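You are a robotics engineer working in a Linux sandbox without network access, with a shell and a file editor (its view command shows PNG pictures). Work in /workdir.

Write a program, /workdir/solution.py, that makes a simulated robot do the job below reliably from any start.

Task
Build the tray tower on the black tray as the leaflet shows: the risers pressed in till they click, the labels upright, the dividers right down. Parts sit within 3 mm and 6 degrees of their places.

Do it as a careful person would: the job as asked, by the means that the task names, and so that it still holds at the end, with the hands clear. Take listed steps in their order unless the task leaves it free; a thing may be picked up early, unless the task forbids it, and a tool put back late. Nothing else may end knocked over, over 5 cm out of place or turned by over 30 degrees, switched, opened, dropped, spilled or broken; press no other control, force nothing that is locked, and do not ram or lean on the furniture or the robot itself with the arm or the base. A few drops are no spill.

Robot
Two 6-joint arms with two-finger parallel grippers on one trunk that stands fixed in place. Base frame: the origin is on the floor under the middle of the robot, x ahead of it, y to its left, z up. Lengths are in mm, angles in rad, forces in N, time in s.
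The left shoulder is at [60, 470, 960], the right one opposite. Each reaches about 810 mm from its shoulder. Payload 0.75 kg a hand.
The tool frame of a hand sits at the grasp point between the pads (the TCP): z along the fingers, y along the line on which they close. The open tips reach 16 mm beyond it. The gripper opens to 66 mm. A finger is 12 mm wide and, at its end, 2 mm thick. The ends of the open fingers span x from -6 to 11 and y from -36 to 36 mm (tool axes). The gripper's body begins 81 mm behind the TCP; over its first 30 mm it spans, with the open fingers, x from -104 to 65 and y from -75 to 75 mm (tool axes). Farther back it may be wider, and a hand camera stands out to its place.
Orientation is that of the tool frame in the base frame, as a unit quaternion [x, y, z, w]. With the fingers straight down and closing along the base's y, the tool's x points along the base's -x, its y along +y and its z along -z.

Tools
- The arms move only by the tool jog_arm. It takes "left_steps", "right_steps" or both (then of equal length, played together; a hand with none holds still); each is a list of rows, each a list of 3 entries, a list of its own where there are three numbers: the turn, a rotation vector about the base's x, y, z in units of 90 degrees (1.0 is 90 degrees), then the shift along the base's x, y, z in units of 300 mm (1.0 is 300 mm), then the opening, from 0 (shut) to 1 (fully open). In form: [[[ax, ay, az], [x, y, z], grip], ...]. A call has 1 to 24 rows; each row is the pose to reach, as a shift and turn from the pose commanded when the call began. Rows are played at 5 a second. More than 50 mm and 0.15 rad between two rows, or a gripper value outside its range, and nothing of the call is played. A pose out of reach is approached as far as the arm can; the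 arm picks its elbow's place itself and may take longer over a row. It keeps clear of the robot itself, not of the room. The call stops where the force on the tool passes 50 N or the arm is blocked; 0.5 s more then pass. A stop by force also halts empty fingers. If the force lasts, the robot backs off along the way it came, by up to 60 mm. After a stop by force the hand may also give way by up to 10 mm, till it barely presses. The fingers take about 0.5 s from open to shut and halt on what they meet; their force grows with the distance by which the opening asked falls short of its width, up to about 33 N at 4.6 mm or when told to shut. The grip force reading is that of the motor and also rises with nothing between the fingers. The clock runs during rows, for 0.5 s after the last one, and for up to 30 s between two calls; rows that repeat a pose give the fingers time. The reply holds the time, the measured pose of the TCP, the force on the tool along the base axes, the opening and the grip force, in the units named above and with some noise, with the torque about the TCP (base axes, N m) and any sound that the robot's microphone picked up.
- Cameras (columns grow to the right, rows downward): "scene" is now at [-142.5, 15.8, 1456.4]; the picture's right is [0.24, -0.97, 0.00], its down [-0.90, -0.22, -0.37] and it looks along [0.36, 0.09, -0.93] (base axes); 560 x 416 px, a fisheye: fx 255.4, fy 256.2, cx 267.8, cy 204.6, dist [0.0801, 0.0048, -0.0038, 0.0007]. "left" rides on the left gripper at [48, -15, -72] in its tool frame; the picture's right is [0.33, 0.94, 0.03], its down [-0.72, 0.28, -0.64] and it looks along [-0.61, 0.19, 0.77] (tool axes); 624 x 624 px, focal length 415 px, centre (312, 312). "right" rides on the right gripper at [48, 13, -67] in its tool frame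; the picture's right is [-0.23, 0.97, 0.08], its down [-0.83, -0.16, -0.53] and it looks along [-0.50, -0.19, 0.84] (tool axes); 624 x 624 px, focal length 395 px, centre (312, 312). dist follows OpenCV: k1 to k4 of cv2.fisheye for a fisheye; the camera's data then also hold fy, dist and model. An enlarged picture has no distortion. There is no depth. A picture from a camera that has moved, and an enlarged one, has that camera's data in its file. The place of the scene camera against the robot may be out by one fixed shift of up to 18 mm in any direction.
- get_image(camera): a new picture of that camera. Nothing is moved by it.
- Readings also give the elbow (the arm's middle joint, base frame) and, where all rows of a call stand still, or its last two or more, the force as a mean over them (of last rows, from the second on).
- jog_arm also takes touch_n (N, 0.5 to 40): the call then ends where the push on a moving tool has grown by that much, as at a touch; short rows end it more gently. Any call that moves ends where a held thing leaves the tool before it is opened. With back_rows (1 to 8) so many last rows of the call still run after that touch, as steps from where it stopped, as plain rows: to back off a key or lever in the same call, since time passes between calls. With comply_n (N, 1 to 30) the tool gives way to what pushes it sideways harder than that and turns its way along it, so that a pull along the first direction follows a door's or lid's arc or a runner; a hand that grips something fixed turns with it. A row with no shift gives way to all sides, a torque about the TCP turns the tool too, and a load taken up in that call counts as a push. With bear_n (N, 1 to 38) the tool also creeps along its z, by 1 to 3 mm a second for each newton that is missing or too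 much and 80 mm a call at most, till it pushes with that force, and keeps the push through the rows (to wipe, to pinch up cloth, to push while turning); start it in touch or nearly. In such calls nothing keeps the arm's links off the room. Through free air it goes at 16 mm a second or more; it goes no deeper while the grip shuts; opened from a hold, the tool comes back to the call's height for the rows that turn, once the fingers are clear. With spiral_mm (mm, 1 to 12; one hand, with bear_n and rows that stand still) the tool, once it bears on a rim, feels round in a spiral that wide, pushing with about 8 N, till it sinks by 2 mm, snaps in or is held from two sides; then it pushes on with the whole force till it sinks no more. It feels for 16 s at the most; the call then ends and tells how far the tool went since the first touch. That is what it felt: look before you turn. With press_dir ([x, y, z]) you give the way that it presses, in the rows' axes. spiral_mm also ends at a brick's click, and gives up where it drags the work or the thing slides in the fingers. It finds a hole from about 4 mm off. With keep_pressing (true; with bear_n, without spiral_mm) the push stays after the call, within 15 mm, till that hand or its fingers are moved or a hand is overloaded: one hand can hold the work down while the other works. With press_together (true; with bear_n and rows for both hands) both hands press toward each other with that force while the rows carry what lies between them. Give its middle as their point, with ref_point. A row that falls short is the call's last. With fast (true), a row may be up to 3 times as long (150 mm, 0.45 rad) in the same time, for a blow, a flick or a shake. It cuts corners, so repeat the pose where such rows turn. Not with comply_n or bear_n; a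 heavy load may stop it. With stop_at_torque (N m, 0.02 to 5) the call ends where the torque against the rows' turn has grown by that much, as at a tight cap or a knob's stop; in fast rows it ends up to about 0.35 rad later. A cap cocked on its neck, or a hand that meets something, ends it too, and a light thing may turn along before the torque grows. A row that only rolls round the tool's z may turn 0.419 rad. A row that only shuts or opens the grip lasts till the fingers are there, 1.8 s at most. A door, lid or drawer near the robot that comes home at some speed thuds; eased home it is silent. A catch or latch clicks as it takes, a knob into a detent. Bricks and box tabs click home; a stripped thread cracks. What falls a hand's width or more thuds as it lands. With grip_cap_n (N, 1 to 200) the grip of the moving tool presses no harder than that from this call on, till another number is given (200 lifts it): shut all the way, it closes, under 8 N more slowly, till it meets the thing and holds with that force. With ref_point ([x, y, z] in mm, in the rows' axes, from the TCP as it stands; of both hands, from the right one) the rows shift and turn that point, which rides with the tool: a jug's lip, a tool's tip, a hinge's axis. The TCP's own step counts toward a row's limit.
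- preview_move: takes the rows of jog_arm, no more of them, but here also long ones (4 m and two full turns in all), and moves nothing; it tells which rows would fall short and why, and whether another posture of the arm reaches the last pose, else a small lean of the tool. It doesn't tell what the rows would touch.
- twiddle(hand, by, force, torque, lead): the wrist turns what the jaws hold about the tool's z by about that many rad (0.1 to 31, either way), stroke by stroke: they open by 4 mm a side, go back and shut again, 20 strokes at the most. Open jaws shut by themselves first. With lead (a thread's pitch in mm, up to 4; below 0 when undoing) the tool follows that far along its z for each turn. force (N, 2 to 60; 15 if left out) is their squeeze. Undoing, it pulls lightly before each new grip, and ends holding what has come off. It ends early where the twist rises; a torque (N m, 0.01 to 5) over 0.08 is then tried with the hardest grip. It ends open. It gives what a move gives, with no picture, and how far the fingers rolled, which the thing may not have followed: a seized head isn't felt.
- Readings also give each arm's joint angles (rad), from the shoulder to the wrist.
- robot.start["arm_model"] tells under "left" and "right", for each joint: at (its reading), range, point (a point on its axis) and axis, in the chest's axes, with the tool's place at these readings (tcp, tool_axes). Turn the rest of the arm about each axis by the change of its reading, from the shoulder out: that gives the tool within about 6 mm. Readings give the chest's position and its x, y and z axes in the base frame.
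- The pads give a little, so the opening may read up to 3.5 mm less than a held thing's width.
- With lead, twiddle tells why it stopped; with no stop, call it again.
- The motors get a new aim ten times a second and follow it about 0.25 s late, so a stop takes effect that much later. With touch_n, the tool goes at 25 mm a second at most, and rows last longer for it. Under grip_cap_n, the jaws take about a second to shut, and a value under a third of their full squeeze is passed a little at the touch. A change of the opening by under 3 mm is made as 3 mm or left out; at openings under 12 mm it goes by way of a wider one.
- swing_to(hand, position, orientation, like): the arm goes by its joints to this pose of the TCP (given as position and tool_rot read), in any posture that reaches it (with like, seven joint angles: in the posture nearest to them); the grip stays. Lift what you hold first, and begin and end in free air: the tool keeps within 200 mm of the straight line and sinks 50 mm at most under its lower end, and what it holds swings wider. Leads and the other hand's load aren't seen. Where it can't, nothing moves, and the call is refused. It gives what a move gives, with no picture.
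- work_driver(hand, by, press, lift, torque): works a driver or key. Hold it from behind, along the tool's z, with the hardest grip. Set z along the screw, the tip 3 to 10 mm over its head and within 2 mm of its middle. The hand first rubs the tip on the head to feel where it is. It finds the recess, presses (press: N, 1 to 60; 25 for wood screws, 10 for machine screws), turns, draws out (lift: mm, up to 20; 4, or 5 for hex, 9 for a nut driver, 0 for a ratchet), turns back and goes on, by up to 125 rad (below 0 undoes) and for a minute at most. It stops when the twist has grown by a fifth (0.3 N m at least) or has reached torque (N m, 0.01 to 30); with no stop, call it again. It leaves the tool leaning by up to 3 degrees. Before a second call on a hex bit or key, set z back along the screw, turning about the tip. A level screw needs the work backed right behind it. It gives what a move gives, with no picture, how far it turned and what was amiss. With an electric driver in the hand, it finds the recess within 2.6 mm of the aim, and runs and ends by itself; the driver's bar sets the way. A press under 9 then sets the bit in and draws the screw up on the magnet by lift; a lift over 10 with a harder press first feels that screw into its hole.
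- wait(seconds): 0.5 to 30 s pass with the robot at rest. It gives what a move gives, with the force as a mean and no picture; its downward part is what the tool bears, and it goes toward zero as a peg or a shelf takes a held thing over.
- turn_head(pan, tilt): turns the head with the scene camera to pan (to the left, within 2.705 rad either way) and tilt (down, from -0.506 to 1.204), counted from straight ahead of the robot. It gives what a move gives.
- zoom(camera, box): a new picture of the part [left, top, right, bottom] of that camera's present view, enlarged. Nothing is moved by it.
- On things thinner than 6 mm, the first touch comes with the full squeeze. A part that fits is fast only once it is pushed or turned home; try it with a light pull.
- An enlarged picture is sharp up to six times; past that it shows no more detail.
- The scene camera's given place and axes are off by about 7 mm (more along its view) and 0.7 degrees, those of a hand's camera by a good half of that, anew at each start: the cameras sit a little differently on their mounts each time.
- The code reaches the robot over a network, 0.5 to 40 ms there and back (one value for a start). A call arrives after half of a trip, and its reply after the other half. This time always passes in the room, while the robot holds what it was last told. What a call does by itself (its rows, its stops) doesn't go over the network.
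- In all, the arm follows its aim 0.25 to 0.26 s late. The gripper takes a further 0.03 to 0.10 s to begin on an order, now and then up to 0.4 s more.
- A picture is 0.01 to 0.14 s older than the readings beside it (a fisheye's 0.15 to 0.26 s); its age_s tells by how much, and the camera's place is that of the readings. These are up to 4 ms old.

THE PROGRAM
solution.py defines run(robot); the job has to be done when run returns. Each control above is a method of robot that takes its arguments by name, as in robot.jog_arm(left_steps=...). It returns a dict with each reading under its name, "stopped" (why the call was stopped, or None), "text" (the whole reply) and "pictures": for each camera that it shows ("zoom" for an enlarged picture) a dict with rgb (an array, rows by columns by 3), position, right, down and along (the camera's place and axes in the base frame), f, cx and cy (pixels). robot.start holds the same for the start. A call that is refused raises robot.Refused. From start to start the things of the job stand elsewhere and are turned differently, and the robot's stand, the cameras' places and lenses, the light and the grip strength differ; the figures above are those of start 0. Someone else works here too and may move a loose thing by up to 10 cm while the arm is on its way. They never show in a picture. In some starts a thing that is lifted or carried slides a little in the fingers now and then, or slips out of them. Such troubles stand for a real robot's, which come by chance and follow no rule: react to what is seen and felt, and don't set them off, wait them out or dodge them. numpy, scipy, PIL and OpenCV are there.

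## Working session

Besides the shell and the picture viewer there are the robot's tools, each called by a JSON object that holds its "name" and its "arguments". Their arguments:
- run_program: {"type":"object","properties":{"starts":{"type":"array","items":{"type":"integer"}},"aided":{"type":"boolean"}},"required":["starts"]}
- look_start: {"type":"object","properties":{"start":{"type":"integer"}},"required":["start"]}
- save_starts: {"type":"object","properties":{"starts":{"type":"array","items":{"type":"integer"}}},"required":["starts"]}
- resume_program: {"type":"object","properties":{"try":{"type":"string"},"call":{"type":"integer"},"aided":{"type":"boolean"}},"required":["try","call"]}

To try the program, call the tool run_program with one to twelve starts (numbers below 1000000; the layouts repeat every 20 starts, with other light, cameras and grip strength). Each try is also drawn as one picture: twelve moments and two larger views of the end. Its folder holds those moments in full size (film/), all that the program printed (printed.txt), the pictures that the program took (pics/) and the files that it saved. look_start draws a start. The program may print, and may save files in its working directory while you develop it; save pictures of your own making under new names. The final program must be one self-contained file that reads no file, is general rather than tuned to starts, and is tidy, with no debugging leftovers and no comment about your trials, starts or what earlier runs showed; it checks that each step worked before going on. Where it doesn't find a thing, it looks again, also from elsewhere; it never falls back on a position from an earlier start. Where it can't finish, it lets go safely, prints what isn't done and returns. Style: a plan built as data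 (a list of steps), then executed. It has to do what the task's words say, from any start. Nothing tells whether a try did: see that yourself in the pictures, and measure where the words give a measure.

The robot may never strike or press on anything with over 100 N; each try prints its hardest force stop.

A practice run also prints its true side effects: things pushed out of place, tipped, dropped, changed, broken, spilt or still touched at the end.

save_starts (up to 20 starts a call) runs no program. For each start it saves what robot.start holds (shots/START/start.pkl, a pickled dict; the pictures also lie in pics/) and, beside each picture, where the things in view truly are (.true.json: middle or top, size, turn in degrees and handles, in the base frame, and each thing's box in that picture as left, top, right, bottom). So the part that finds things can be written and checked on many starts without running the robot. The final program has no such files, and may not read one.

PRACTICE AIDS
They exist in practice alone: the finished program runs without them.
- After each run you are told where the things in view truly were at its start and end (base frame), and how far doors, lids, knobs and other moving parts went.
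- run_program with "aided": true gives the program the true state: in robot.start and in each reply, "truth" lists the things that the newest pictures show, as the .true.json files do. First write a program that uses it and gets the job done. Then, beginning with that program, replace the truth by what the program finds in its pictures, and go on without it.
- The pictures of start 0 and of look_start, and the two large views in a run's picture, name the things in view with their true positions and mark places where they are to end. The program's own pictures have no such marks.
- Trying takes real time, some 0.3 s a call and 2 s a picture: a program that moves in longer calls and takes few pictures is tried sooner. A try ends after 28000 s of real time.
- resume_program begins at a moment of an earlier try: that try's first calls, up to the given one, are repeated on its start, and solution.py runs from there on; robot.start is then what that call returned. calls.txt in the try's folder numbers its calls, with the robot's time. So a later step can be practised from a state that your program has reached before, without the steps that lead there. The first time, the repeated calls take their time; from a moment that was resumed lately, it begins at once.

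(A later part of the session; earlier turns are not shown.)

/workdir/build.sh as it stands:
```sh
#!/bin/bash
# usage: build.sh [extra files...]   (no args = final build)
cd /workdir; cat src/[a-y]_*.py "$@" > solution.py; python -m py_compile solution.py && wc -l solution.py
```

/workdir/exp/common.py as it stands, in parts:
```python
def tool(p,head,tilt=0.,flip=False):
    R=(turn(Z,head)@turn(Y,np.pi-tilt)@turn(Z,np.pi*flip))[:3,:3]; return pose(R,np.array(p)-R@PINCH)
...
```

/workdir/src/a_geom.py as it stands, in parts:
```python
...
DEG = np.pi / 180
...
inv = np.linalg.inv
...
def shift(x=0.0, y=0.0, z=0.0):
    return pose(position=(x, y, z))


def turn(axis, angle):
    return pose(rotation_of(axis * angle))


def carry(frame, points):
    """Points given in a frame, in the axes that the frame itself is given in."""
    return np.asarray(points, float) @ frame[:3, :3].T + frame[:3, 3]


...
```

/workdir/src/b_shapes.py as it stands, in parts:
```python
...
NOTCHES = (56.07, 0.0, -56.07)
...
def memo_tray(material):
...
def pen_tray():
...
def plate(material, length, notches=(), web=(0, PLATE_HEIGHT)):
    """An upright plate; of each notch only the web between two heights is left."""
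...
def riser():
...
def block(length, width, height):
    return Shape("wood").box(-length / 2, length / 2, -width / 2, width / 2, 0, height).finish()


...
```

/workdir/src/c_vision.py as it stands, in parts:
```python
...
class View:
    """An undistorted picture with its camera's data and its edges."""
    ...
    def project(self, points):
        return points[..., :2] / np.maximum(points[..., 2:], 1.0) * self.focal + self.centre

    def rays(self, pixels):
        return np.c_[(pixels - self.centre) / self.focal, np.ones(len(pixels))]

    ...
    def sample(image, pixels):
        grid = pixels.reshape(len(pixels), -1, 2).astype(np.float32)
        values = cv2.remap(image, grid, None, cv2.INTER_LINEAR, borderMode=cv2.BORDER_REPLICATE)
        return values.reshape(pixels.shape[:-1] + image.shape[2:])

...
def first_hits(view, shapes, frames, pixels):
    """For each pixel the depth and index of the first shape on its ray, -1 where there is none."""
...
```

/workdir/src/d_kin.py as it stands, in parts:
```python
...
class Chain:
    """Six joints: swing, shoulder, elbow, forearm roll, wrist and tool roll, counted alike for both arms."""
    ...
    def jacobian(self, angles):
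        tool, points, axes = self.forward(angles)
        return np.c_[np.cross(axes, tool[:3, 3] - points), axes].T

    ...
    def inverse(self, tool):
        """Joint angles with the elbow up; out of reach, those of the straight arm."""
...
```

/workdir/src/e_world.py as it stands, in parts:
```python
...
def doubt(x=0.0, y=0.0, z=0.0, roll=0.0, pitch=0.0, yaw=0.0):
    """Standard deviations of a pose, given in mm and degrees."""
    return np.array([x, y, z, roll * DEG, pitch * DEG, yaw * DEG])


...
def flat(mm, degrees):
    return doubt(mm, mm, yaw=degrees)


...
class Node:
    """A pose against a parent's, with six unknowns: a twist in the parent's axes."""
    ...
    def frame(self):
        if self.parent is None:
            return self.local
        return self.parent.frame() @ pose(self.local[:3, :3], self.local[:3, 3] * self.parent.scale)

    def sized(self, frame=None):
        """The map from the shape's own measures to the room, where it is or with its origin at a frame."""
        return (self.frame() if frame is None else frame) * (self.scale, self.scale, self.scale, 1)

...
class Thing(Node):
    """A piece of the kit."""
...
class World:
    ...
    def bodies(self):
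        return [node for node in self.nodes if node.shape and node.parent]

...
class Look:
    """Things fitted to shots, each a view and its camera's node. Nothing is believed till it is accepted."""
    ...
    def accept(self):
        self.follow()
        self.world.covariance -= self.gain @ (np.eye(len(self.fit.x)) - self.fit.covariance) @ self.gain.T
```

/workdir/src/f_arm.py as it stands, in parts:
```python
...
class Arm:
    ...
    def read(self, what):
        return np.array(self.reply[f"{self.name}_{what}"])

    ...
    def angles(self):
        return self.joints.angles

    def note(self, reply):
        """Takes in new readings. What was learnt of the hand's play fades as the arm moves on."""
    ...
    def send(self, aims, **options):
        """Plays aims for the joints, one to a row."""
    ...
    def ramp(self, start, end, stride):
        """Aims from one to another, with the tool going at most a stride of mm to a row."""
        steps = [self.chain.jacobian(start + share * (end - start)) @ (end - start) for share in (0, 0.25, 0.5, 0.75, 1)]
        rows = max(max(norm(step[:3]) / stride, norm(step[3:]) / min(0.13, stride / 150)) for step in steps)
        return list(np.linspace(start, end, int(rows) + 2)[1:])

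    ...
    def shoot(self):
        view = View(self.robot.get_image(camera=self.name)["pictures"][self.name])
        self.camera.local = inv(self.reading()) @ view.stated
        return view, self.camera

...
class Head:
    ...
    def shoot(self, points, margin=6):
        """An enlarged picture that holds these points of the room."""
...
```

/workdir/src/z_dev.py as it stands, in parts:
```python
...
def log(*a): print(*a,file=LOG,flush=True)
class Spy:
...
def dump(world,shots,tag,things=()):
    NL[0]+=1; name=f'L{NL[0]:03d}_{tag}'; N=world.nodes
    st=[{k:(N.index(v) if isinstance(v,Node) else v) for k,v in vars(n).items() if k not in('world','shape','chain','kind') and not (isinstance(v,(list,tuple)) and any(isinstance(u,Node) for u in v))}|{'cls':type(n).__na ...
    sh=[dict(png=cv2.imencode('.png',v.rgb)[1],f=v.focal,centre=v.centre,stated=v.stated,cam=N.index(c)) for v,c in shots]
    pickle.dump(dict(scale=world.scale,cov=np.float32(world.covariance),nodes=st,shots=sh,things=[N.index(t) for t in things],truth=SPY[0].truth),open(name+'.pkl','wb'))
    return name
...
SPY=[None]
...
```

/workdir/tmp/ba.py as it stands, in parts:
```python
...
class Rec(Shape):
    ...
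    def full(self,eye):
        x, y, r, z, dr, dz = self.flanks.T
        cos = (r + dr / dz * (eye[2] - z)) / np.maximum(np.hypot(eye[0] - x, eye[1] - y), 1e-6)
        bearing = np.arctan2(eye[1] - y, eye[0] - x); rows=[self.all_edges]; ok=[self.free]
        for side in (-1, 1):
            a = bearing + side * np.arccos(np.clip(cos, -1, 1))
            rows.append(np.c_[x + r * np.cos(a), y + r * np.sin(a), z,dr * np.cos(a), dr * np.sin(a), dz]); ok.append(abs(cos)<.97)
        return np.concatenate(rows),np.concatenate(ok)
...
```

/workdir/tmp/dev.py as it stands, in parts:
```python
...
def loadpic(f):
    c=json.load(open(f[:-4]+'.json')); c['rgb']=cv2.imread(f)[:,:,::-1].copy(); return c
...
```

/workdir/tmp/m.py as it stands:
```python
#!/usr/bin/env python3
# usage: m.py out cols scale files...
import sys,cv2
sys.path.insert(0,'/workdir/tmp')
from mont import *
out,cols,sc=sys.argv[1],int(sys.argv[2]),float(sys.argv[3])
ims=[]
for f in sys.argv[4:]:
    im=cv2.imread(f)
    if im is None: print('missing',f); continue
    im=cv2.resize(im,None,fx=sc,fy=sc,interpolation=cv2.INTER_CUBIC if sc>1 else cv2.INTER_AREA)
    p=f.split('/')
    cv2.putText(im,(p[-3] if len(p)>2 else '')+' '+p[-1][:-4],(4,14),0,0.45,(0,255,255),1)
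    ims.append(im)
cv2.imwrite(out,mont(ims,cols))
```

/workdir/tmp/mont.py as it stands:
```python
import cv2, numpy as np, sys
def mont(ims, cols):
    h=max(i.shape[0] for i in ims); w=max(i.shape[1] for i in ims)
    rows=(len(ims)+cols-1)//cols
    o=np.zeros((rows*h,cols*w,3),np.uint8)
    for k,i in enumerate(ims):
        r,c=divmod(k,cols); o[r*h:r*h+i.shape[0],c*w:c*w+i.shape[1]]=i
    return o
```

```bash
cd /workdir && cat > exp/e5.py <<'E'
def run(robot):
    SPY[0]=robot=Spy(robot); w=World(); a=Arm(robot,w,'left'); rg=np.random.default_rng(0); D=[]
    for k,T in enumerate((tool([420,380,960],-.3,0.1),tool([640,300,950],.1,.6))):
        q=a.chain.inverse(T); a.send(a.ramp(a.aim,q,30)+[q]*3); print(q)
        d=np.zeros(6); sg=np.ones(6)
        for i in range(50):
            sg=np.where(rg.random(6)<.15,-sg,sg); sg=np.where(abs(d)>.035,-np.sign(d),sg)
            d=d+sg*rg.random(6)*np.array([4,8,6,6,5,6])/1000
            a.send([q+d]*2); q1=a.angles.copy(); F=a.read('force'); a.note(robot.wait(seconds=.6)); D.append((k,q+d,q1,a.angles.copy(),a.read('joint angles'),F,a.read('force')))
    pickle.dump(D,open('fine.pkl','wb'))
E
./build.sh src/z_dev.py exp/common.py exp/e5.py
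```

```text
1003 solution.py
```

{"name": "run_program", "arguments": {"starts": [1,14], "aided": true}}

```text
start 1: the program ran to its end; ended at 207 s after 202 calls; force stops 0; side effects: none; picture: runs/012_start1/film.png
truly, at the start (base frame, mm): memo tray middle [411.0, -52.0, 775.0], turned -104.0 degrees; memo tray middle [485.0, 182.0, 775.0], turned -100.0 degrees; pen tray middle [368.0, -285.0, 771.0], turned -103.0 degrees; label plate middle [423.0, 409.0, 775.0], turned 65.0 degrees; label plate middle [384.0, 427.0, 775.0], turned 65.0 degrees; long divider middle [382.0, -511.0, 775.0], turned -15.0 degrees; short divider middle [389.0, -486.0, 775.0], turned -15.0 degrees; short divider middle [402.0, -437.0, 775.0], turned -15.0 degrees; short divider middle [395.0, -461.0, 775.0], turned -15.0 degrees; tray riser middle [541.0, 358.0, 802.0], turned 8.0 degrees; tray riser middle [583.0, 349.0, 802.0], turned 149.0 degrees; tray riser middle [625.0, 340.0, 802.0], turned 2.0 degrees; tray riser middle [666.0, 331.0, 802.0], turned -6.0 degrees; tray riser middle [533.0, 319.0, 802.0], turned -95.0 degrees; tray riser middle [574.0, 310.0, 802.0], turned -7.0 degrees; tray riser middle [616.0, 300.0, 802.0], turned 41.0 degrees
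truly, at the end (base frame, mm): memo tray middle [411.0, -52.0, 775.0], turned -104.0 degrees; memo tray middle [485.0, 182.0, 775.0], turned -100.0 degrees; pen tray middle [368.0, -285.0, 771.0], turned -103.0 degrees; label plate middle [423.0, 409.0, 775.0], turned 65.0 degrees; label plate middle [384.0, 427.0, 775.0], turned 65.0 degrees; long divider middle [382.0, -511.0, 775.0], turned -15.0 degrees; short divider middle [389.0, -486.0, 775.0], turned -15.0 degrees; short divider middle [402.0, -437.0, 775.0], turned -15.0 degrees; short divider middle [395.0, -461.0, 775.0], turned -15.0 degrees; tray riser middle [541.0, 358.0, 802.0], turned 8.0 degrees; tray riser middle [583.0, 349.0, 802.0], turned 149.0 degrees; tray riser middle [625.0, 340.0, 802.0], turned 2.0 degrees; tray riser middle [666.0, 331.0, 802.0], turned -6.0 degrees; tray riser middle [533.0, 319.0, 802.0], turned -95.0 degrees; tray riser middle [574.0, 310.0, 802.0], turned -7.0 degrees; tray riser middle [616.0, 300.0, 802.0], turned 41.0 degrees
[-0.24  0.02  1.85 -0.01  1.17  0.06]
[-0.37  0.54  1.24  0.35  0.85 -0.64]

start 14: the program ran to its end; ended at 209 s after 202 calls; force stops 0; side effects: none; picture: runs/012_start14/film.png
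truly, at the start (base frame, mm): memo tray middle [447.0, 15.0, 775.0], turned -81.0 degrees; memo tray middle [507.0, 258.0, 775.0], turned -82.0 degrees; pen tray middle [484.0, -232.0, 771.0], turned -84.0 degrees; label plate middle [361.0, 456.0, 775.0], turned 118.0 degrees; label plate middle [397.0, 475.0, 775.0], turned 118.0 degrees; long divider middle [656.0, -377.0, 775.0], turned -174.0 degrees; short divider middle [660.0, -425.0, 775.0], turned 6.0 degrees; short divider middle [658.0, -401.0, 775.0], turned 6.0 degrees; short divider middle [653.0, -353.0, 775.0], turned -174.0 degrees; tray riser middle [478.0, 459.0, 800.0], turned 97.0 degrees; tray riser middle [518.0, 464.0, 800.0], turned 32.0 degrees; tray riser middle [558.0, 469.0, 800.0], turned -82.0 degrees; tray riser middle [598.0, 473.0, 800.0], turned -93.0 degrees; tray riser middle [483.0, 421.0, 800.0], turned 97.0 degrees; tray riser middle [523.0, 426.0, 800.0], turned 157.0 degrees; tray riser middle [563.0, 431.0, 800.0], turned -146.0 degrees
truly, at the end (base frame, mm): memo tray middle [447.0, 15.0, 775.0], turned -81.0 degrees; memo tray middle [507.0, 258.0, 775.0], turned -82.0 degrees; pen tray middle [484.0, -232.0, 771.0], turned -84.0 degrees; label plate middle [361.0, 456.0, 775.0], turned 118.0 degrees; label plate middle [397.0, 475.0, 775.0], turned 118.0 degrees; long divider middle [656.0, -377.0, 775.0], turned -174.0 degrees; short divider middle [660.0, -425.0, 775.0], turned 6.0 degrees; short divider middle [658.0, -401.0, 775.0], turned 6.0 degrees; short divider middle [653.0, -353.0, 775.0], turned -174.0 degrees; tray riser middle [478.0, 459.0, 800.0], turned 97.0 degrees; tray riser middle [518.0, 464.0, 800.0], turned 32.0 degrees; tray riser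 middle [558.0, 469.0, 800.0], turned -82.0 degrees; tray riser middle [598.0, 473.0, 800.0], turned -93.0 degrees; tray riser middle [483.0, 421.0, 800.0], turned 97.0 degrees; tray riser middle [523.0, 426.0, 800.0], turned 157.0 degrees; tray riser middle [563.0, 431.0, 800.0], turned -146.0 degrees
[-0.24  0.02  1.85 -0.01  1.17  0.06]
[-0.37  0.54  1.24  0.35  0.85 -0.64]
```

```bash
cd /workdir && cat > tmp/t9.py <<'E'
import pickle,numpy as np,cv2
np.set_printoptions(precision=2,suppress=True,linewidth=220,sign=' ',floatmode='fixed')
im=np.full((6*160,1400,3),255,np.uint8)
for ri,r in enumerate(('012_start1','012_start14')):
    D=pickle.load(open(f'runs/{r}/fine.pkl','rb'))
    A=np.array([d[1] for d in D])*1e3; Q1=np.array([d[2] for d in D])*1e3; Q=np.array([d[3] for d in D])*1e3
    print('creep',np.std(Q-Q1,0), abs(Q-Q1).max(0))
    for k in range(2):
        s=slice(50*k,50*k+50); m=A[s].mean(0)
        for j in range(6):
            for V,c in((A,(255,0,0)),(Q,(0,0,255))):
                P=np.c_[ri*700+k*350+np.arange(50)*6.8,j*160+80-(V[s,j]-m[j])*2]
                cv2.polylines(im,[np.int32(P*8)],False,c,1,cv2.LINE_AA,3)
    print('quant',[abs(np.exp(2j*np.pi*Q[:,j]/1.534).mean()).round(2) for j in range(6)])
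cv2.imwrite('tmp/a.png',im)
E
python tmp/t9.py
```

```text
creep [ 0.24  0.29  0.41  0.74  0.62  1.31] [ 0.96  1.47  2.22  3.16  2.45  7.92]
quant [np.float64(0.13), np.float64(0.18), np.float64(0.17), np.float64(0.08), np.float64(0.13), np.float64(0.2)]
creep [ 0.24  0.26  0.40  0.72  0.30  0.80] [ 1.36  1.78  3.05  4.34  1.67  4.18]
quant [np.float64(0.09), np.float64(0.09), np.float64(0.06), np.float64(0.1), np.float64(0.06), np.float64(0.22)]
```

View /workdir/tmp/a.png

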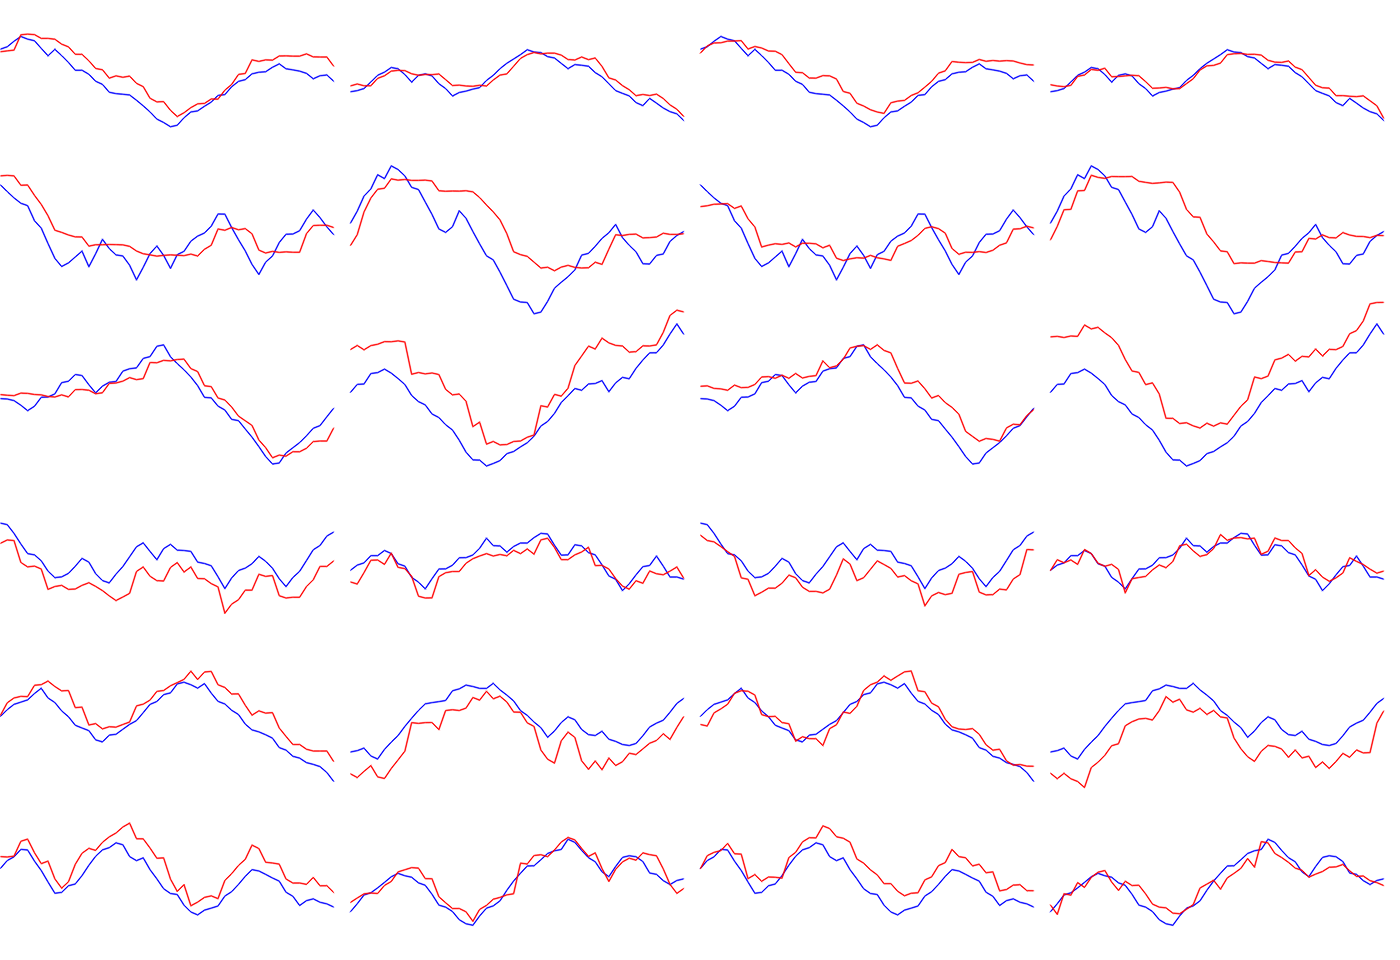

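```bash
cd /workdir && cat > tmp/t9.py <<'E'
from dev import *
st=pickle.load(open('/workdir/shots/1/start.pkl','rb')); ch=Chain(st['arm_model']['left'],np.array([0,0,960.]))
for ri,r in enumerate(('012_start1','012_start14')):
    D=pickle.load(open(f'/workdir/runs/{r}/fine.pkl','rb'))
    A=np.array([d[1] for d in D])*1e3; Q=np.array([d[3] for d in D])*1e3; QR=np.array([d[4][Chain.MOVING]*ch.signs for d in D])*1e3
    print('ik-read',(Q-QR).mean(0),(Q-QR).std(0),'quant',np.array([abs(np.exp(2j*np.pi*QR[:,j]/1.534).mean()) for j in range(6)]))
    for k in range(2):
        s=slice(50*k+3,50*k+50); R=[];B=[]
        for j in range(6):
            best=None
            for b in np.arange(0,25,.5):
              for i0 in(-1,-.5,0,.5,1):
                y=A[s,j][0]+i0*b;Y_=[]
                for a in A[s,j]: y=np.clip(y,a-b,a+b); Y_.append(y)
                e=np.diff(Q[s,j]-Y_); c=np.std(Q[s,j]-Y_)
                if best is None or c<best[0]: best=(c,b,e,np.mean(Q[s,j]-Y_))
            R.append(best[2]);B.append((best[1],best[0],best[3]))
        R=np.array(R).T; J=ch.jacobian(Q[s][0]/1e3); T=R@J.T/1e3
        print('band',np.array(B)[:,0],'off',np.array(B)[:,2],'res',np.array(B)[:,1],'\n step res',R.std(0),'cart',T.std(0)*[1,1,1,1e3,1e3,1e3],'ac',np.array([np.corrcoef(R[1:,j],R[:-1,j])[0,1] for j in range(6)]))
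    print(D[5][4],D[6][4])
E
cd tmp && python t9.py
```

```text
ik-read [ 0.03  0.03  0.35  0.25 -0.96 -1.08] [0.77 0.8  1.09 1.26 1.38 1.39] quant [0.05 0.29 0.14 0.15 0.18 0.11]
band [ 2.5 10.5  6.5  3.   2.5  0.5] off [ 5.54  2.17 -0.87 -9.91  5.94  7.63] res [1.8  1.55 1.89 2.27 2.02 3.27] 
 step res [1.78 1.53 2.19 3.   2.69 3.86] cart [0.68 0.55 0.88 2.74 3.55 3.01] ac [-0.4  -0.31 -0.48 -0.52 -0.5  -0.27]
band [ 3.5 14.5  3.5  2.   1.   1.5] off [ 1.07  8.17 13.15 -2.86 -8.74  1.79] res [1.08 1.86 5.2  2.76 4.14 3.17] 
 step res [1.15 1.71 3.92 3.62 4.2  3.47] cart [0.66 0.58 1.39 2.93 3.79 2.49] ac [-0.28 -0.2  -0.17 -0.37 -0.33 -0.24]
[ 0.23  0.02  0.    1.85  0.03  1.19 -0.07] [ 0.24  0.02  0.    1.85  0.03  1.19 -0.06]
ik-read [ 0.31 -0.38  0.53  0.49 -1.14 -0.93] [0.8  0.85 1.24 1.24 1.51 1.43] quant [0.24 0.34 0.13 0.17 0.09 0.08]
band [2.5 9.5 5.5 3.  2.  2.5] off [ 4.77  1.26  6.11 -8.21  1.29  7.24] res [2.18 1.6  2.03 2.83 2.87 2.97] 
 step res [1.48 2.03 2.37 3.38 2.8  3.06] cart [0.45 0.62 0.7  3.11 2.79 2.72] ac [-0.21 -0.29 -0.46 -0.25 -0.26 -0.61]
band [ 2.5 15.5  5.   3.5  2.   2.5] off [  1.03   9.7   16.94   0.59 -10.55  -0.17] res [0.96 1.45 2.78 2.84 3.34 3.81] 
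 step res [0.95 1.89 3.13 3.66 3.68 3.72] cart [0.59 0.5  1.23 2.97 3.51 2.67] ac [-0.07 -0.59 -0.37 -0.3  -0.27 -0.24]
[ 0.24  0.02  0.    1.85  0.03  1.19 -0.07] [ 0.24  0.02  0.    1.85  0.04  1.19 -0.07]
```

```bash
cd /workdir
tmp/m.py tmp/a.png 5 0.62 $(for i in $(seq 0 19); do echo data/ov$i/pics/009_zoom.png; done); python - <<'E'
import json,glob
seen={}
for f in sorted(glob.glob('/workdir/shots/*/pics/*.true.json')):
    for t in (lambda d: d if isinstance(d,list) else d.get('things',d))(json.load(open(f))):
        if not any(k in t['name'] for k in('tray','divider','label plate')): seen.setdefault(t['name'],[]).append((f.split('/')[3],t.get('centre'),t['size'],t['yaw']))
for k,v in seen.items(): print(k,len(v),v[:4])
E
```

```text
missing data/ov8/pics/009_zoom.png
missing data/ov17/pics/009_zoom.png
round stamp 27 [('16', [253.0, 841.0, 787.0], [25.0, 25.0, 62.0], -42.0), ('16', [240.0, 662.0, 787.0], [25.0, 25.0, 62.0], -85.0), ('16', [371.0, 777.0, 787.0], [25.0, 25.0, 62.0], -59.0), ('16', [253.0, 841.0, 787.0], [25.0, 25.0, 62.0], -42.0)]
oblong stamp 21 [('16', [325.0, 834.0, 787.0], [36.0, 22.0, 62.0], -151.0), ('16', [293.0, 696.0, 787.0], [36.0, 22.0, 62.0], -81.0), ('16', [325.0, 834.0, 787.0], [36.0, 22.0, 62.0], -151.0), ('16', [293.0, 696.0, 787.0], [36.0, 22.0, 62.0], -81.0)][ WARN:0@0.157] global loadsave.cpp:275 findDecoder imread_('data/ov8/pics/009_zoom.png'): can't open/read file: check file path/integrity
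[ WARN:0@0.281] global loadsave.cpp:275 findDecoder imread_('data/ov17/pics/009_zoom.png'): can't open/read file: check file path/integrity
```

View /workdir/tmp/a.png

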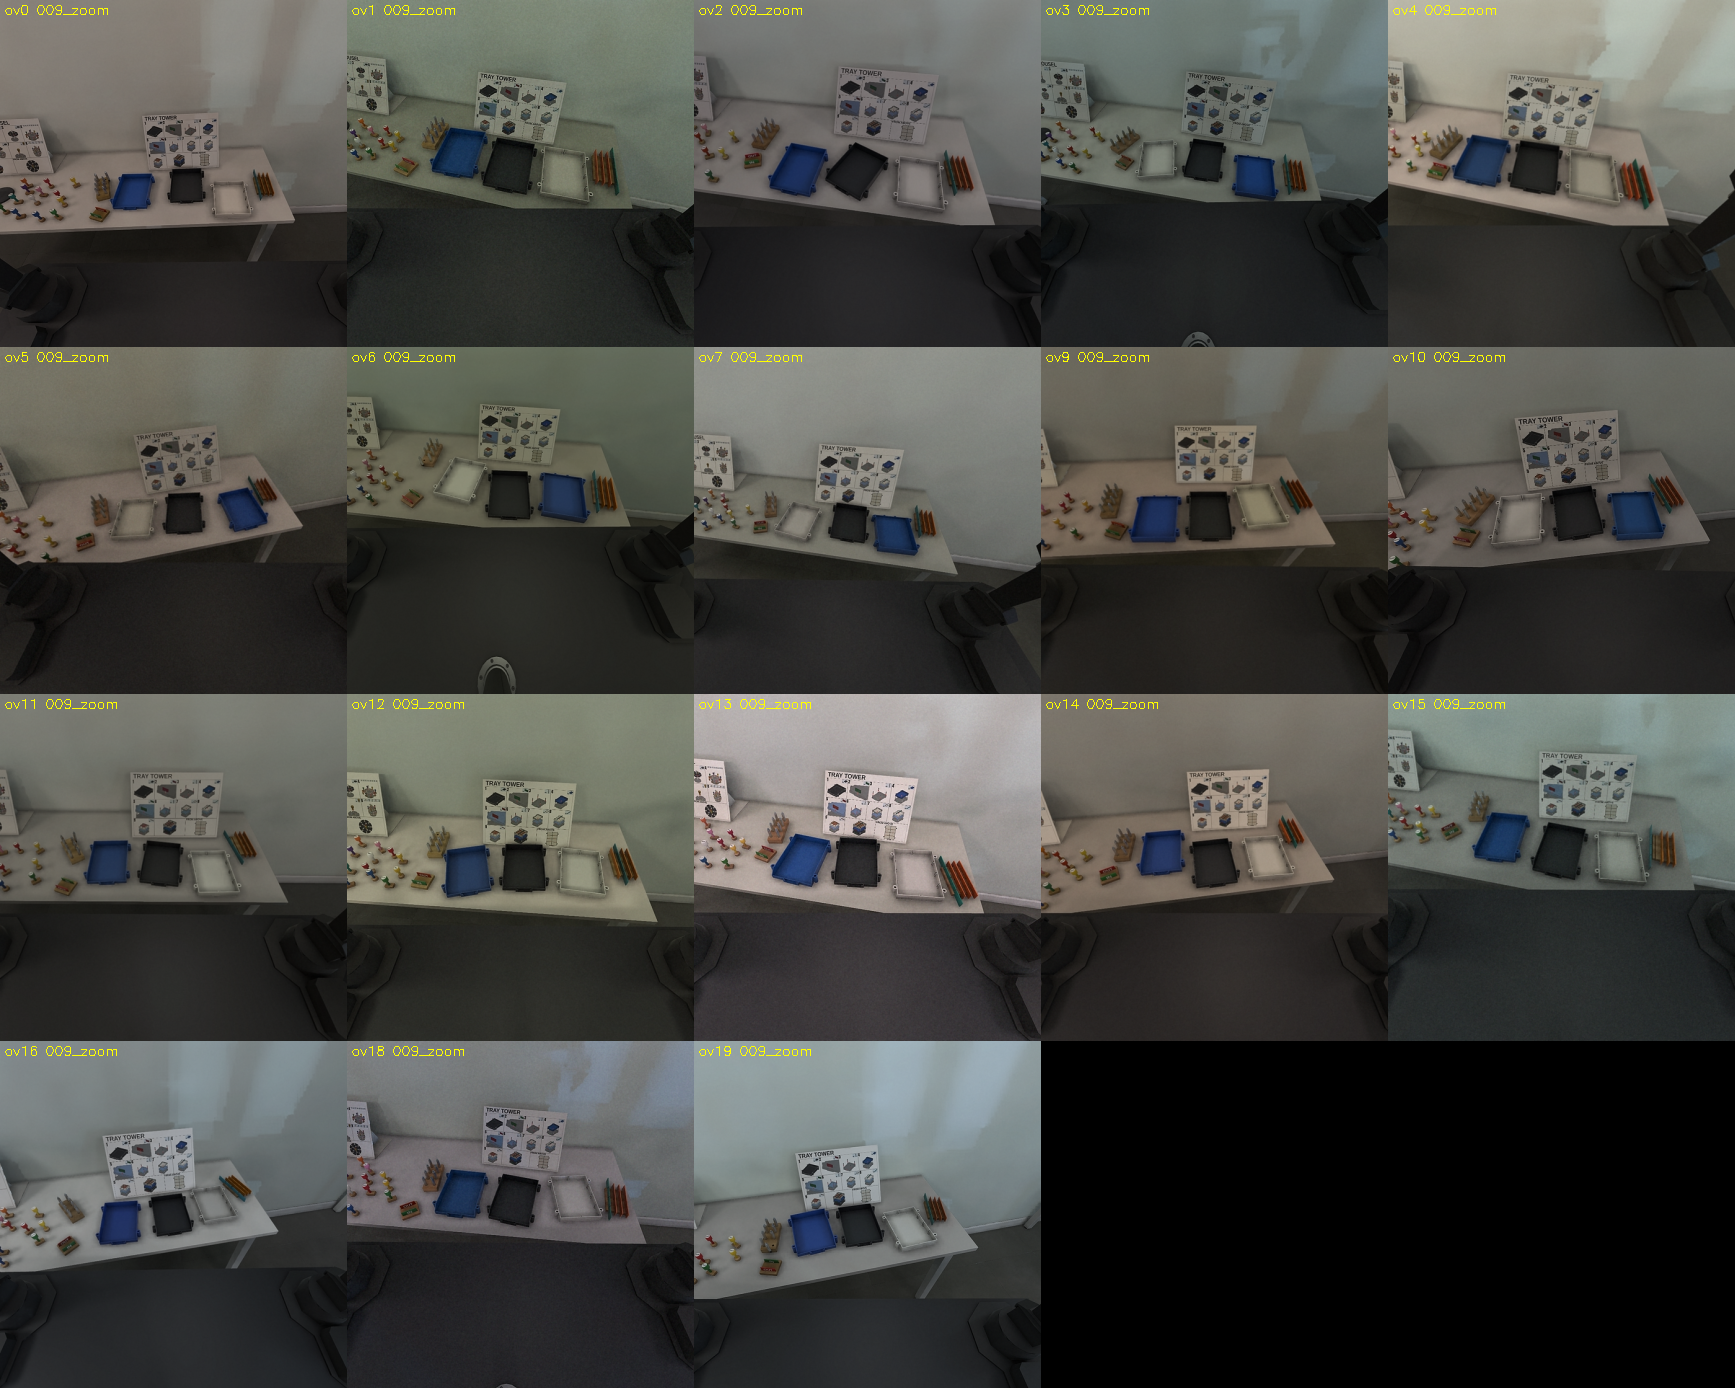

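```bash
cd /workdir && ls data/ov8/pics data/ov17/pics | grep png | tr '\n' ' '; tmp/m.py tmp/a.png 2 1.3 data/ov14/pics/005_zoom.png data/ov11/pics/005_zoom.png; cat data/ov14/pics/005_zoom.json; python - <<'E'
import json,glob
for i in range(20):
    d=json.load(open(f'/workdir/data/ov{i}/truth.json'))
    if i==0: print(type(d),len(d), list(d)[:12] if isinstance(d,dict) else d[0])
E
grep -l leaflet -r data --include=*.json | head -30 | tr '\n' ' '
```

```text
000_left.png 000_right.png 000_scene.png 004_scene.png 005_zoom.png 000_left.png 000_right.png 000_scene.png 004_scene.png 005_zoom.png {"position": [-111.7, -0.0, 1484.0], "right": [0.0001, -1.0, 0.0], "down": [-0.7523, -0.0001, -0.6588], "along": [0.6588, 0.0001, -0.7523], "f": 1112.0, "cx": 298.4, "cy": 489.2, "age_s": 0.183}<class 'list'> 16 {'name': 'memo tray', 'centre': [629.0, 70.0, 768.0], 'size': [192.0, 225.0, 37.0], 'yaw': -89.0, 'tilt': 0, 'foot_top_z': [749.0, 786.0]}
```

View /workdir/tmp/a.png

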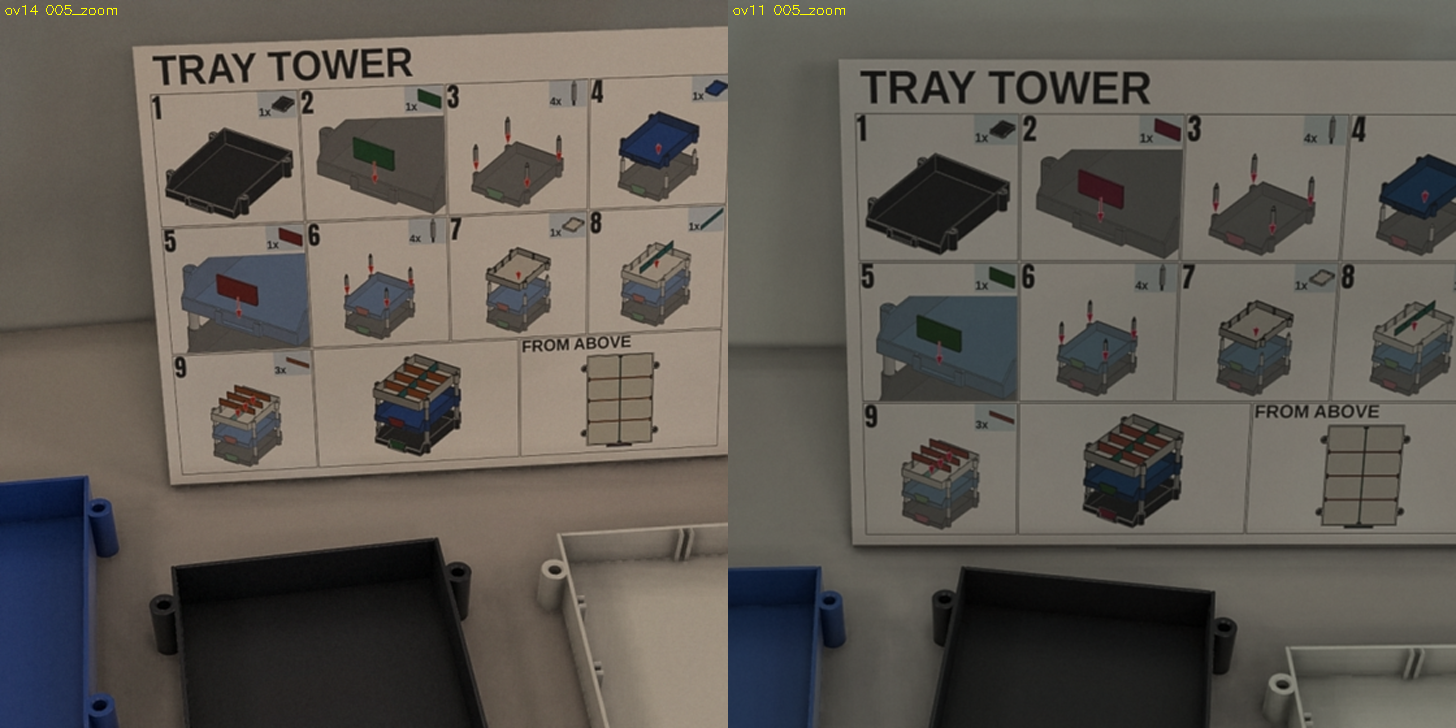

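```bash
cd /workdir && cat > tmp/t9.py <<'E'
from dev import *
from scipy.optimize import least_squares
for n,off,P in((14,0,dict(tl=(133,46),bl=(171,484),t=(727,27),b=(727,456),l2=(373.5,153.5),l5=(237,290),g0=(150,94),g1=(298,89),g2=(446,85),g3=(589,80),h0=(180,475),h1=(319,467),hr=(717,446),m0=(161,227),n0=(171,354),blue=(660,138))),
               (11,728,dict(tl=(839,60),bl=(852,545),t=(1455,62),b=(1455,545),l2=(1101,189),l5=(939,334),g0=(856,114),g1=(1020,114),g2=(1185,114),g3=(1351,115),h0=(863,533),h1=(1018,533),m0=(858,262),n0=(861,402)))):
    v=View(loadpic(f'/workdir/data/ov{n}/pics/005_zoom.png')); tr=json.load(open(f'/workdir/data/ov{n}/truth.json')); zt=tr[0]['foot_top_z'][0]; s=max(tr[0]['size'])/242.5
    px={k:(np.array(p)-[off,0])/1.3-.5 for k,p in P.items()}
    def board(x): return shift(x[0],x[1],zt)@turn(Z,x[2])@turn(Y,x[3])
    def onb(x):
        F=inv(board(x))@v.stated; r=v.rays(np.array(list(px.values())))@F[:3,:3].T; return dict(zip(px,(F[:3,3]-r*(F[0,3]/r[:,:1]))[:,1:]))
    def res(x):
        q=onb(x); return [*q['bl'],q['b'][1],q['tl'][0],q['tl'][1]-q['t'][1],q['g0'][0]-q['h0'][0],q['g1'][0]-q['h1'][0],q['g0'][1]-2*q['m0'][1]+q['n0'][1],q['h0'][1]-2*q['n0'][1]+q['m0'][1]]
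    r=least_squares(res,[600,200,0,.3]); print(n,s,r.x[:2],r.x[2:]/DEG,r.fun); print({k:tuple((p/s).round(1).tolist()) for k,p in onb(r.x).items()})
for n in (1,3,6,14,19):
    v=View(loadpic(f'/workdir/data/ov{n}/pics/009_zoom.png')); print(n,v.stated[:3,3],v.focal,v.centre,v.size)
    row={1:208,3:201,6:527-347,14:913-694,19:1299-1041}[n]/.62; r=v.stated[:3,:3]@v.rays(np.array([[280,row]]))[0]
    print([ (v.stated[:3,3]+r*(z-v.stated[2,3])/r[2]).round() for z in (833,)])
E
cd tmp && python t9.py; cat ../exp/e1.py | head -12; cat t8.py
```

```text
14 1.0061855670103093 [676.11 160.89] [ 4.16 32.13] [-0.6  -0.24  0.24  0.6   1.07 -0.52  0.74 -0.31 -0.01]
{'tl': (0.6, 299.0), 'bl': (-0.6, -0.2), 't': (-405.6, 298.0), 'b': (-414.4, 0.2), 'l2': (-158.8, 224.3), 'l5': (-58.2, 136.1), 'g0': (-8.2, 268.3), 'g1': (-108.9, 268.1), 'g2': (-210.6, 267.2), 'g3': (-309.8, 267.0), 'h0': (-7.7, 6.1), 'h1': (-109.6, 7.0), 'hr': (-406.6, 8.1), 'm0': (-8.4, 181.1), 'n0': (-8.2, 93.6), 'blue': (-360.1, 227.3)}
11 0.9525773195876288 [632.48  98.69] [-0.26 32.67] [-0.34 -0.59  0.6   0.34  0.49 -1.57  0.56  0.35  1.5 ]
{'tl': (0.4, 332.2), 'bl': (-0.4, -0.6), 't': (-413.8, 331.7), 'b': (-442.9, 0.6), 'l2': (-177.7, 249.7), 'l5': (-65.5, 151.6), 'g0': (-10.3, 298.0), 'g1': (-121.6, 298.2), 'g2': (-233.6, 298.4), 'g3': (-346.2, 298.0), 'h0': (-8.6, 8.4), 'h1': (-122.2, 8.7), 'm0': (-9.4, 200.7), 'n0': (-9.3, 103.7)}
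1 [-111.6   -0.  1484.2] 314.5 [246.8 232. ] [560 560]
[array([166., -71., 833.])]
3 [-111.6   -0.1 1484.2] 296.5 [255.1 239.7] [560 560]
[array([197., -59., 833.])]
6 [-111.6   -0.1 1484.2] 305.1 [233.1 205.1] [560 560]
[array([ 201., -107.,  833.])]
14 [-111.7   -0.  1484. ] 313.0 [289.9 252.9] [560 560]
[array([171.,  21., 833.])]
19 [-111.6   -0.1 1484.2] 329.8 [255.5 309.5] [560 560]
[array([170., -51., 833.])]
def run(robot):
    b=B(robot); b.park(); tr=list(b.truth); t0=time.time()
    K,U,P=[tpose(t) for t in tr[:3]]
    D=np.radians
    for T in (K,U,P):
        for o in ([-60,60,20],[-60,-60,20],[60,60,20],[60,-60,20]): b.sz(at(T,o),40)
    h='right'
    def view(h,T,o,head,tilt=0,tag=''):
        yaw=np.arctan2(T[1,0],T[0,0]); b.go(h,tool(at(T,o),yaw+D(head),D(tilt)),it=1,hold=2); b.pic(h,tag)
    b.go(h,tool([300,-450,1000],0),it=1)
    view(h,P,[-100,0,200],0); view(h,P,[0,-80,200],90)
    view(h,P,[70,0,65],0); view(h,P,[0,50,65],90); view(h,P,[-70,80,65],90,-20); view(h,P,[0,90,65],90,-30);view(h,P,[110,0,65],0,-30)
from ba import *
P=np.array([(10.65, -0.06, 15.2), (0.61, -0.06, 14.79), (10.36, 1.61, 15.72), (0.61, 1.61, 14.79),(-21.42, 6.11, -45), (22.05, 6.11, -45), (16.39, 15.2, -15),(4.2, 1.84, -2.35), (-11.27, 6.11, -45), (12.41, 6.11, -45)])
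c=np.array([48,0,-70.]); print([tuple(map(float,p)) for p in (((P-c-[2.35,0,-.75])@rotation_of(Y*.235*DEG))+c).round(2)])
def ris(p,S):
    s=S('steel'); L=74.7
    s.lathe(0,0,[(p['r0'],0),(p['r1'],p['z1']),(p['r1'],p['z2'])]); s.lathe(0,0,[(p['R'],p['z2']),(p['R'],p['z3'])]); s.lathe(0,0,[(p['r2'],p['z3']),(p['r2'],p['z4']),(p['r3'],L)])
    s.ring(0,0,0,p['r0']); s.ring(0,0,L,p['r3']); s.ring(0,0,p['z2'],p['R']); s.ring(0,0,p['z3'],p['R'])
    return s.finish()
p=dict(r0=2,r1=3.9,z1=2.5,z2=18,R=6.45,z3=64,r2=3.6,z4=70,r3=1.7); keys=list(p)
obs=[]
for f in sorted(glob.glob('/workdir/runs/010_start1/L0*.pkl'))[23:32]:
    w,sh,th=loadlook(f); r=[t for t in th if t.name=='riser'][0]
    for v,cam in sh:
        B=[b for b in w.bodies() if b is not r]; obs.append((v,inv(cam.frame())@r.sized(),[b.shape for b in B],[inv(cam.frame())@b.sized() for b in B]))
xs=[None]*len(obs); SG=all_round(2,2)
for it in range(12):
    base,var=variants(lambda p:{0:ris(p,Rec)},p,keys)
    fits=[Fit([Sight(v,[base[0]]+S,lambda x,F=F,G=G:[nudged(F,x*SG)]+G,1)],6,start=x if it%3 else None,tries=0 if it%3 else 1000) for (v,F,S,G),x in zip(obs,xs)]
    xs=[f.x for f in fits]; sup=np.array([f.support for f in fits])
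    if it==11: break
    sd=ba_step([f for f in fits if f.support>.55],base,var,p,keys,tol=2.5 if it<5 else 1,gain=1.)
print(sup,p,sd)
k=np.argsort([-f.seen for f in fits])
cv2.imwrite('b.png',mont([draw(fits[i].sights[0],k=2,crop=460) for i in k[::2][:8]],4))
```

```bash
cd /workdir && cat > tmp/fake.py <<'E'
from dev import *
class Fake:
    class Refused(Exception): pass
    def __init__(s,n):
        s.start=pickle.load(open(f'/workdir/shots/{n}/start.pkl','rb')); d=f'/workdir/data/ov{n}'
        s.scene=loadpic(d+'/pics/004_scene.png'); s.Z=sorted([loadpic(f) for f in glob.glob(d+'/pics/*_zoom.png')],key=lambda z:z['f']); s.truth=json.load(open(d+'/truth.json')); s.n=0
    def turn_head(s,**k): pass
    def get_image(s,camera): return dict(pictures=dict(scene=s.scene))
    def zoom(s,camera,box):
        s.n+=1; L=s.scene; K=np.array([[L['f'],0,L['cx']],[0,L['fy'],L['cy']],[0,0,1.]]); D=np.array(L['dist']); l,t,r,b=box
        P=cv2.fisheye.undistortPoints(np.float64([[[l,t],[r,t],[l,b],[r,b],[(l+r)/2,t],[(l+r)/2,b],[l,(t+b)/2],[r,(t+b)/2]]]),K,D)[0]
        f=560/np.ptp(P,axis=0).max(); c=280-f*(P.min(0)+P.max(0))/2
        K2=K.copy(); K2[:2,2]-=.5
        im=cv2.fisheye.undistortImage(L['rgb'],K2,D,Knew=np.array([[f,0,c[0]-.5],[0,f,c[1]-.5],[0,0,1]]),new_size=(560,560))
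        for z in s.Z:
            k=f/z['f']; M=np.array([[k,0,c[0]-.5-k*(z['cx']-.5)],[0,k,c[1]-.5-k*(z['cy']-.5)]]); src=cv2.GaussianBlur(z['rgb'],(0,0),.55/k) if k<.7 else z['rgb']
            m=cv2.warpAffine(np.ones(src.shape[:2],np.float32),M,(560,560))>.99; im[m]=cv2.warpAffine(src,M,(560,560),flags=cv2.INTER_CUBIC,borderMode=cv2.BORDER_REPLICATE)[m]
        return dict(pictures=dict(zoom=dict(L,rgb=im,f=f,cx=c[0],cy=c[1])))
E
cat > tmp/t9.py <<'E'
from fake import *
S={}
SH=dict(black=memo_tray('black'),blue=memo_tray('blue'),white=pen_tray(),green=plate('green',60),red=plate('red',60),teal=plate('teal',228.5,NOTCHES,(0,20)),orange=plate('orange',168.5,[0],(20,28)),steel=riser(),wood=block(160,66,26))
for n in range(20):
    if n in(8,17): continue
    r=Fake(n); w=World(); h=Head(r,w); tr=r.truth; zt=tr[0]['foot_top_z'][0]; w.scale=max(tr[0]['size'])/242.5; w.covariance[0,0]=1e-5
    tb=Node(w,None,shift(z=zt))
    mk=lambda t,m,dy=0: Thing(w,tb,shift(*t['centre'][:2],t['foot_top_z'][0]-zt)@turn(Z,(t['yaw']+dy)*DEG),doubt(1,1,.5,0,0,.5),SH[m],m)
    T=[mk(t,m,90) for t,m in zip(tr,('black','blue','white'))]+[mk(t,m) for t,m in zip(tr[3:],['green','red','teal']+['orange']*3+['steel']*7)]
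    P=np.array([t['centre'] for t in tr[9:16]]); d=np.median([P[1]-P[0],P[2]-P[1],P[3]-P[2],P[5]-P[4],P[6]-P[5]],0); c=np.median([(P[1]+P[6])/2,(P[2]+P[5])/2,(P[3]+P[4])/2],0)
    T.append(Thing(w,tb,shift(*c[:2])@turn(Z,np.arctan2(d[1],d[0])),flat(2,2),SH['wood'],'wood'))
    ov,_=h.shoot(np.array([[250,650,750],[250,-650,750]])); g=np.array([(x,y,zt) for x in range(350,700,10) for y in range(-500,600,10)])
    px=ov.sample(ov.soft,ov.project(carry(inv(h.camera.frame()),g))); l=px.sum(1); ref=np.median(px[l>np.percentile(l,50)],0); out=[]
    for t in T[:7]+[T[9],T[-1]]:
        sh=h.shoot(carry(t.sized(),t.shape.corners)); k=Look(w,[sh],[t]); k.accept(); out.append(k.fit.support); v=sh[0]
        B=w.bodies(); G=np.mgrid[0:560:2,0:560:2].reshape(2,-1).T*1.; o=first_hits(v,[b.shape for b in B],[inv(h.camera.frame())@b.sized() for b in B],G)[1]
        m=cv2.erode(np.uint8(o==B.index(t)).reshape(280,280),np.ones((3,3))).ravel()>0
        if m.sum()<3: continue
        p=np.log((v.sample(v.soft,G[m][:30000])+4)/(ref+4)); f=np.c_[p.mean(1),p[:,0]-p[:,1],p[:,2]-p[:,1]]; S.setdefault(t.name,[]).append(np.percentile(f,[15,50,85],axis=0))
    print(n,ref.round(),np.array(out))
for k,v in S.items():
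    v=np.array(v); print(k,'med',np.median(v[:,1],0),'min',v[:,1].min(0),'max',v[:,1].max(0),'p15',np.median(v[:,0],0),'p85',np.median(v[:,2],0))
E
cd tmp && time python t9.py
```

```text
0 [129. 117. 108.] [0.92 0.8  0.83 0.63 0.73 0.79 0.76 0.91 0.88]
1 [ 97. 101.  84.] [0.93 0.98 0.85 0.26 0.2  0.76 0.74 0.82 0.96]
2 [111. 106. 104.] [0.94 0.97 0.84 0.61 0.65 0.77 0.73 0.93 0.92]
3 [103. 108.  99.] [0.94 0.95 0.87 0.67 0.43 0.76 0.73 0.96 0.93]
4 [138. 128. 114.] [0.86 0.97 0.81 0.16 0.2  0.75 0.71 0.69 0.34]
5 [116. 104.  94.] [0.94 0.96 0.81 0.59 0.66 0.96 0.75 0.87 0.94]
6 [105. 103.  84.] [0.93 0.92 0.85 0.67 0.63 0.74 0.73 0.54 0.95]Traceback (most recent call last):
  File "/workdir/tmp/t9.py", line 10, in <module>
    P=np.array([t['centre'] for t in tr[9:16]]); d=np.median([P[1]-P[0],P[2]-P[1],P[3]-P[2],P[5]-P[4],P[6]-P[5]],0); c=np.median([(P[1]+P[6])/2,(P[2]+P[5])/2,(P[3]+P[4])/2],0)
                                                                        ~^^^
IndexError: index 2 is out of bounds for axis 0 with size 2

real	0m18.464s
user	0m28.368s
sys	0m0.635s
```

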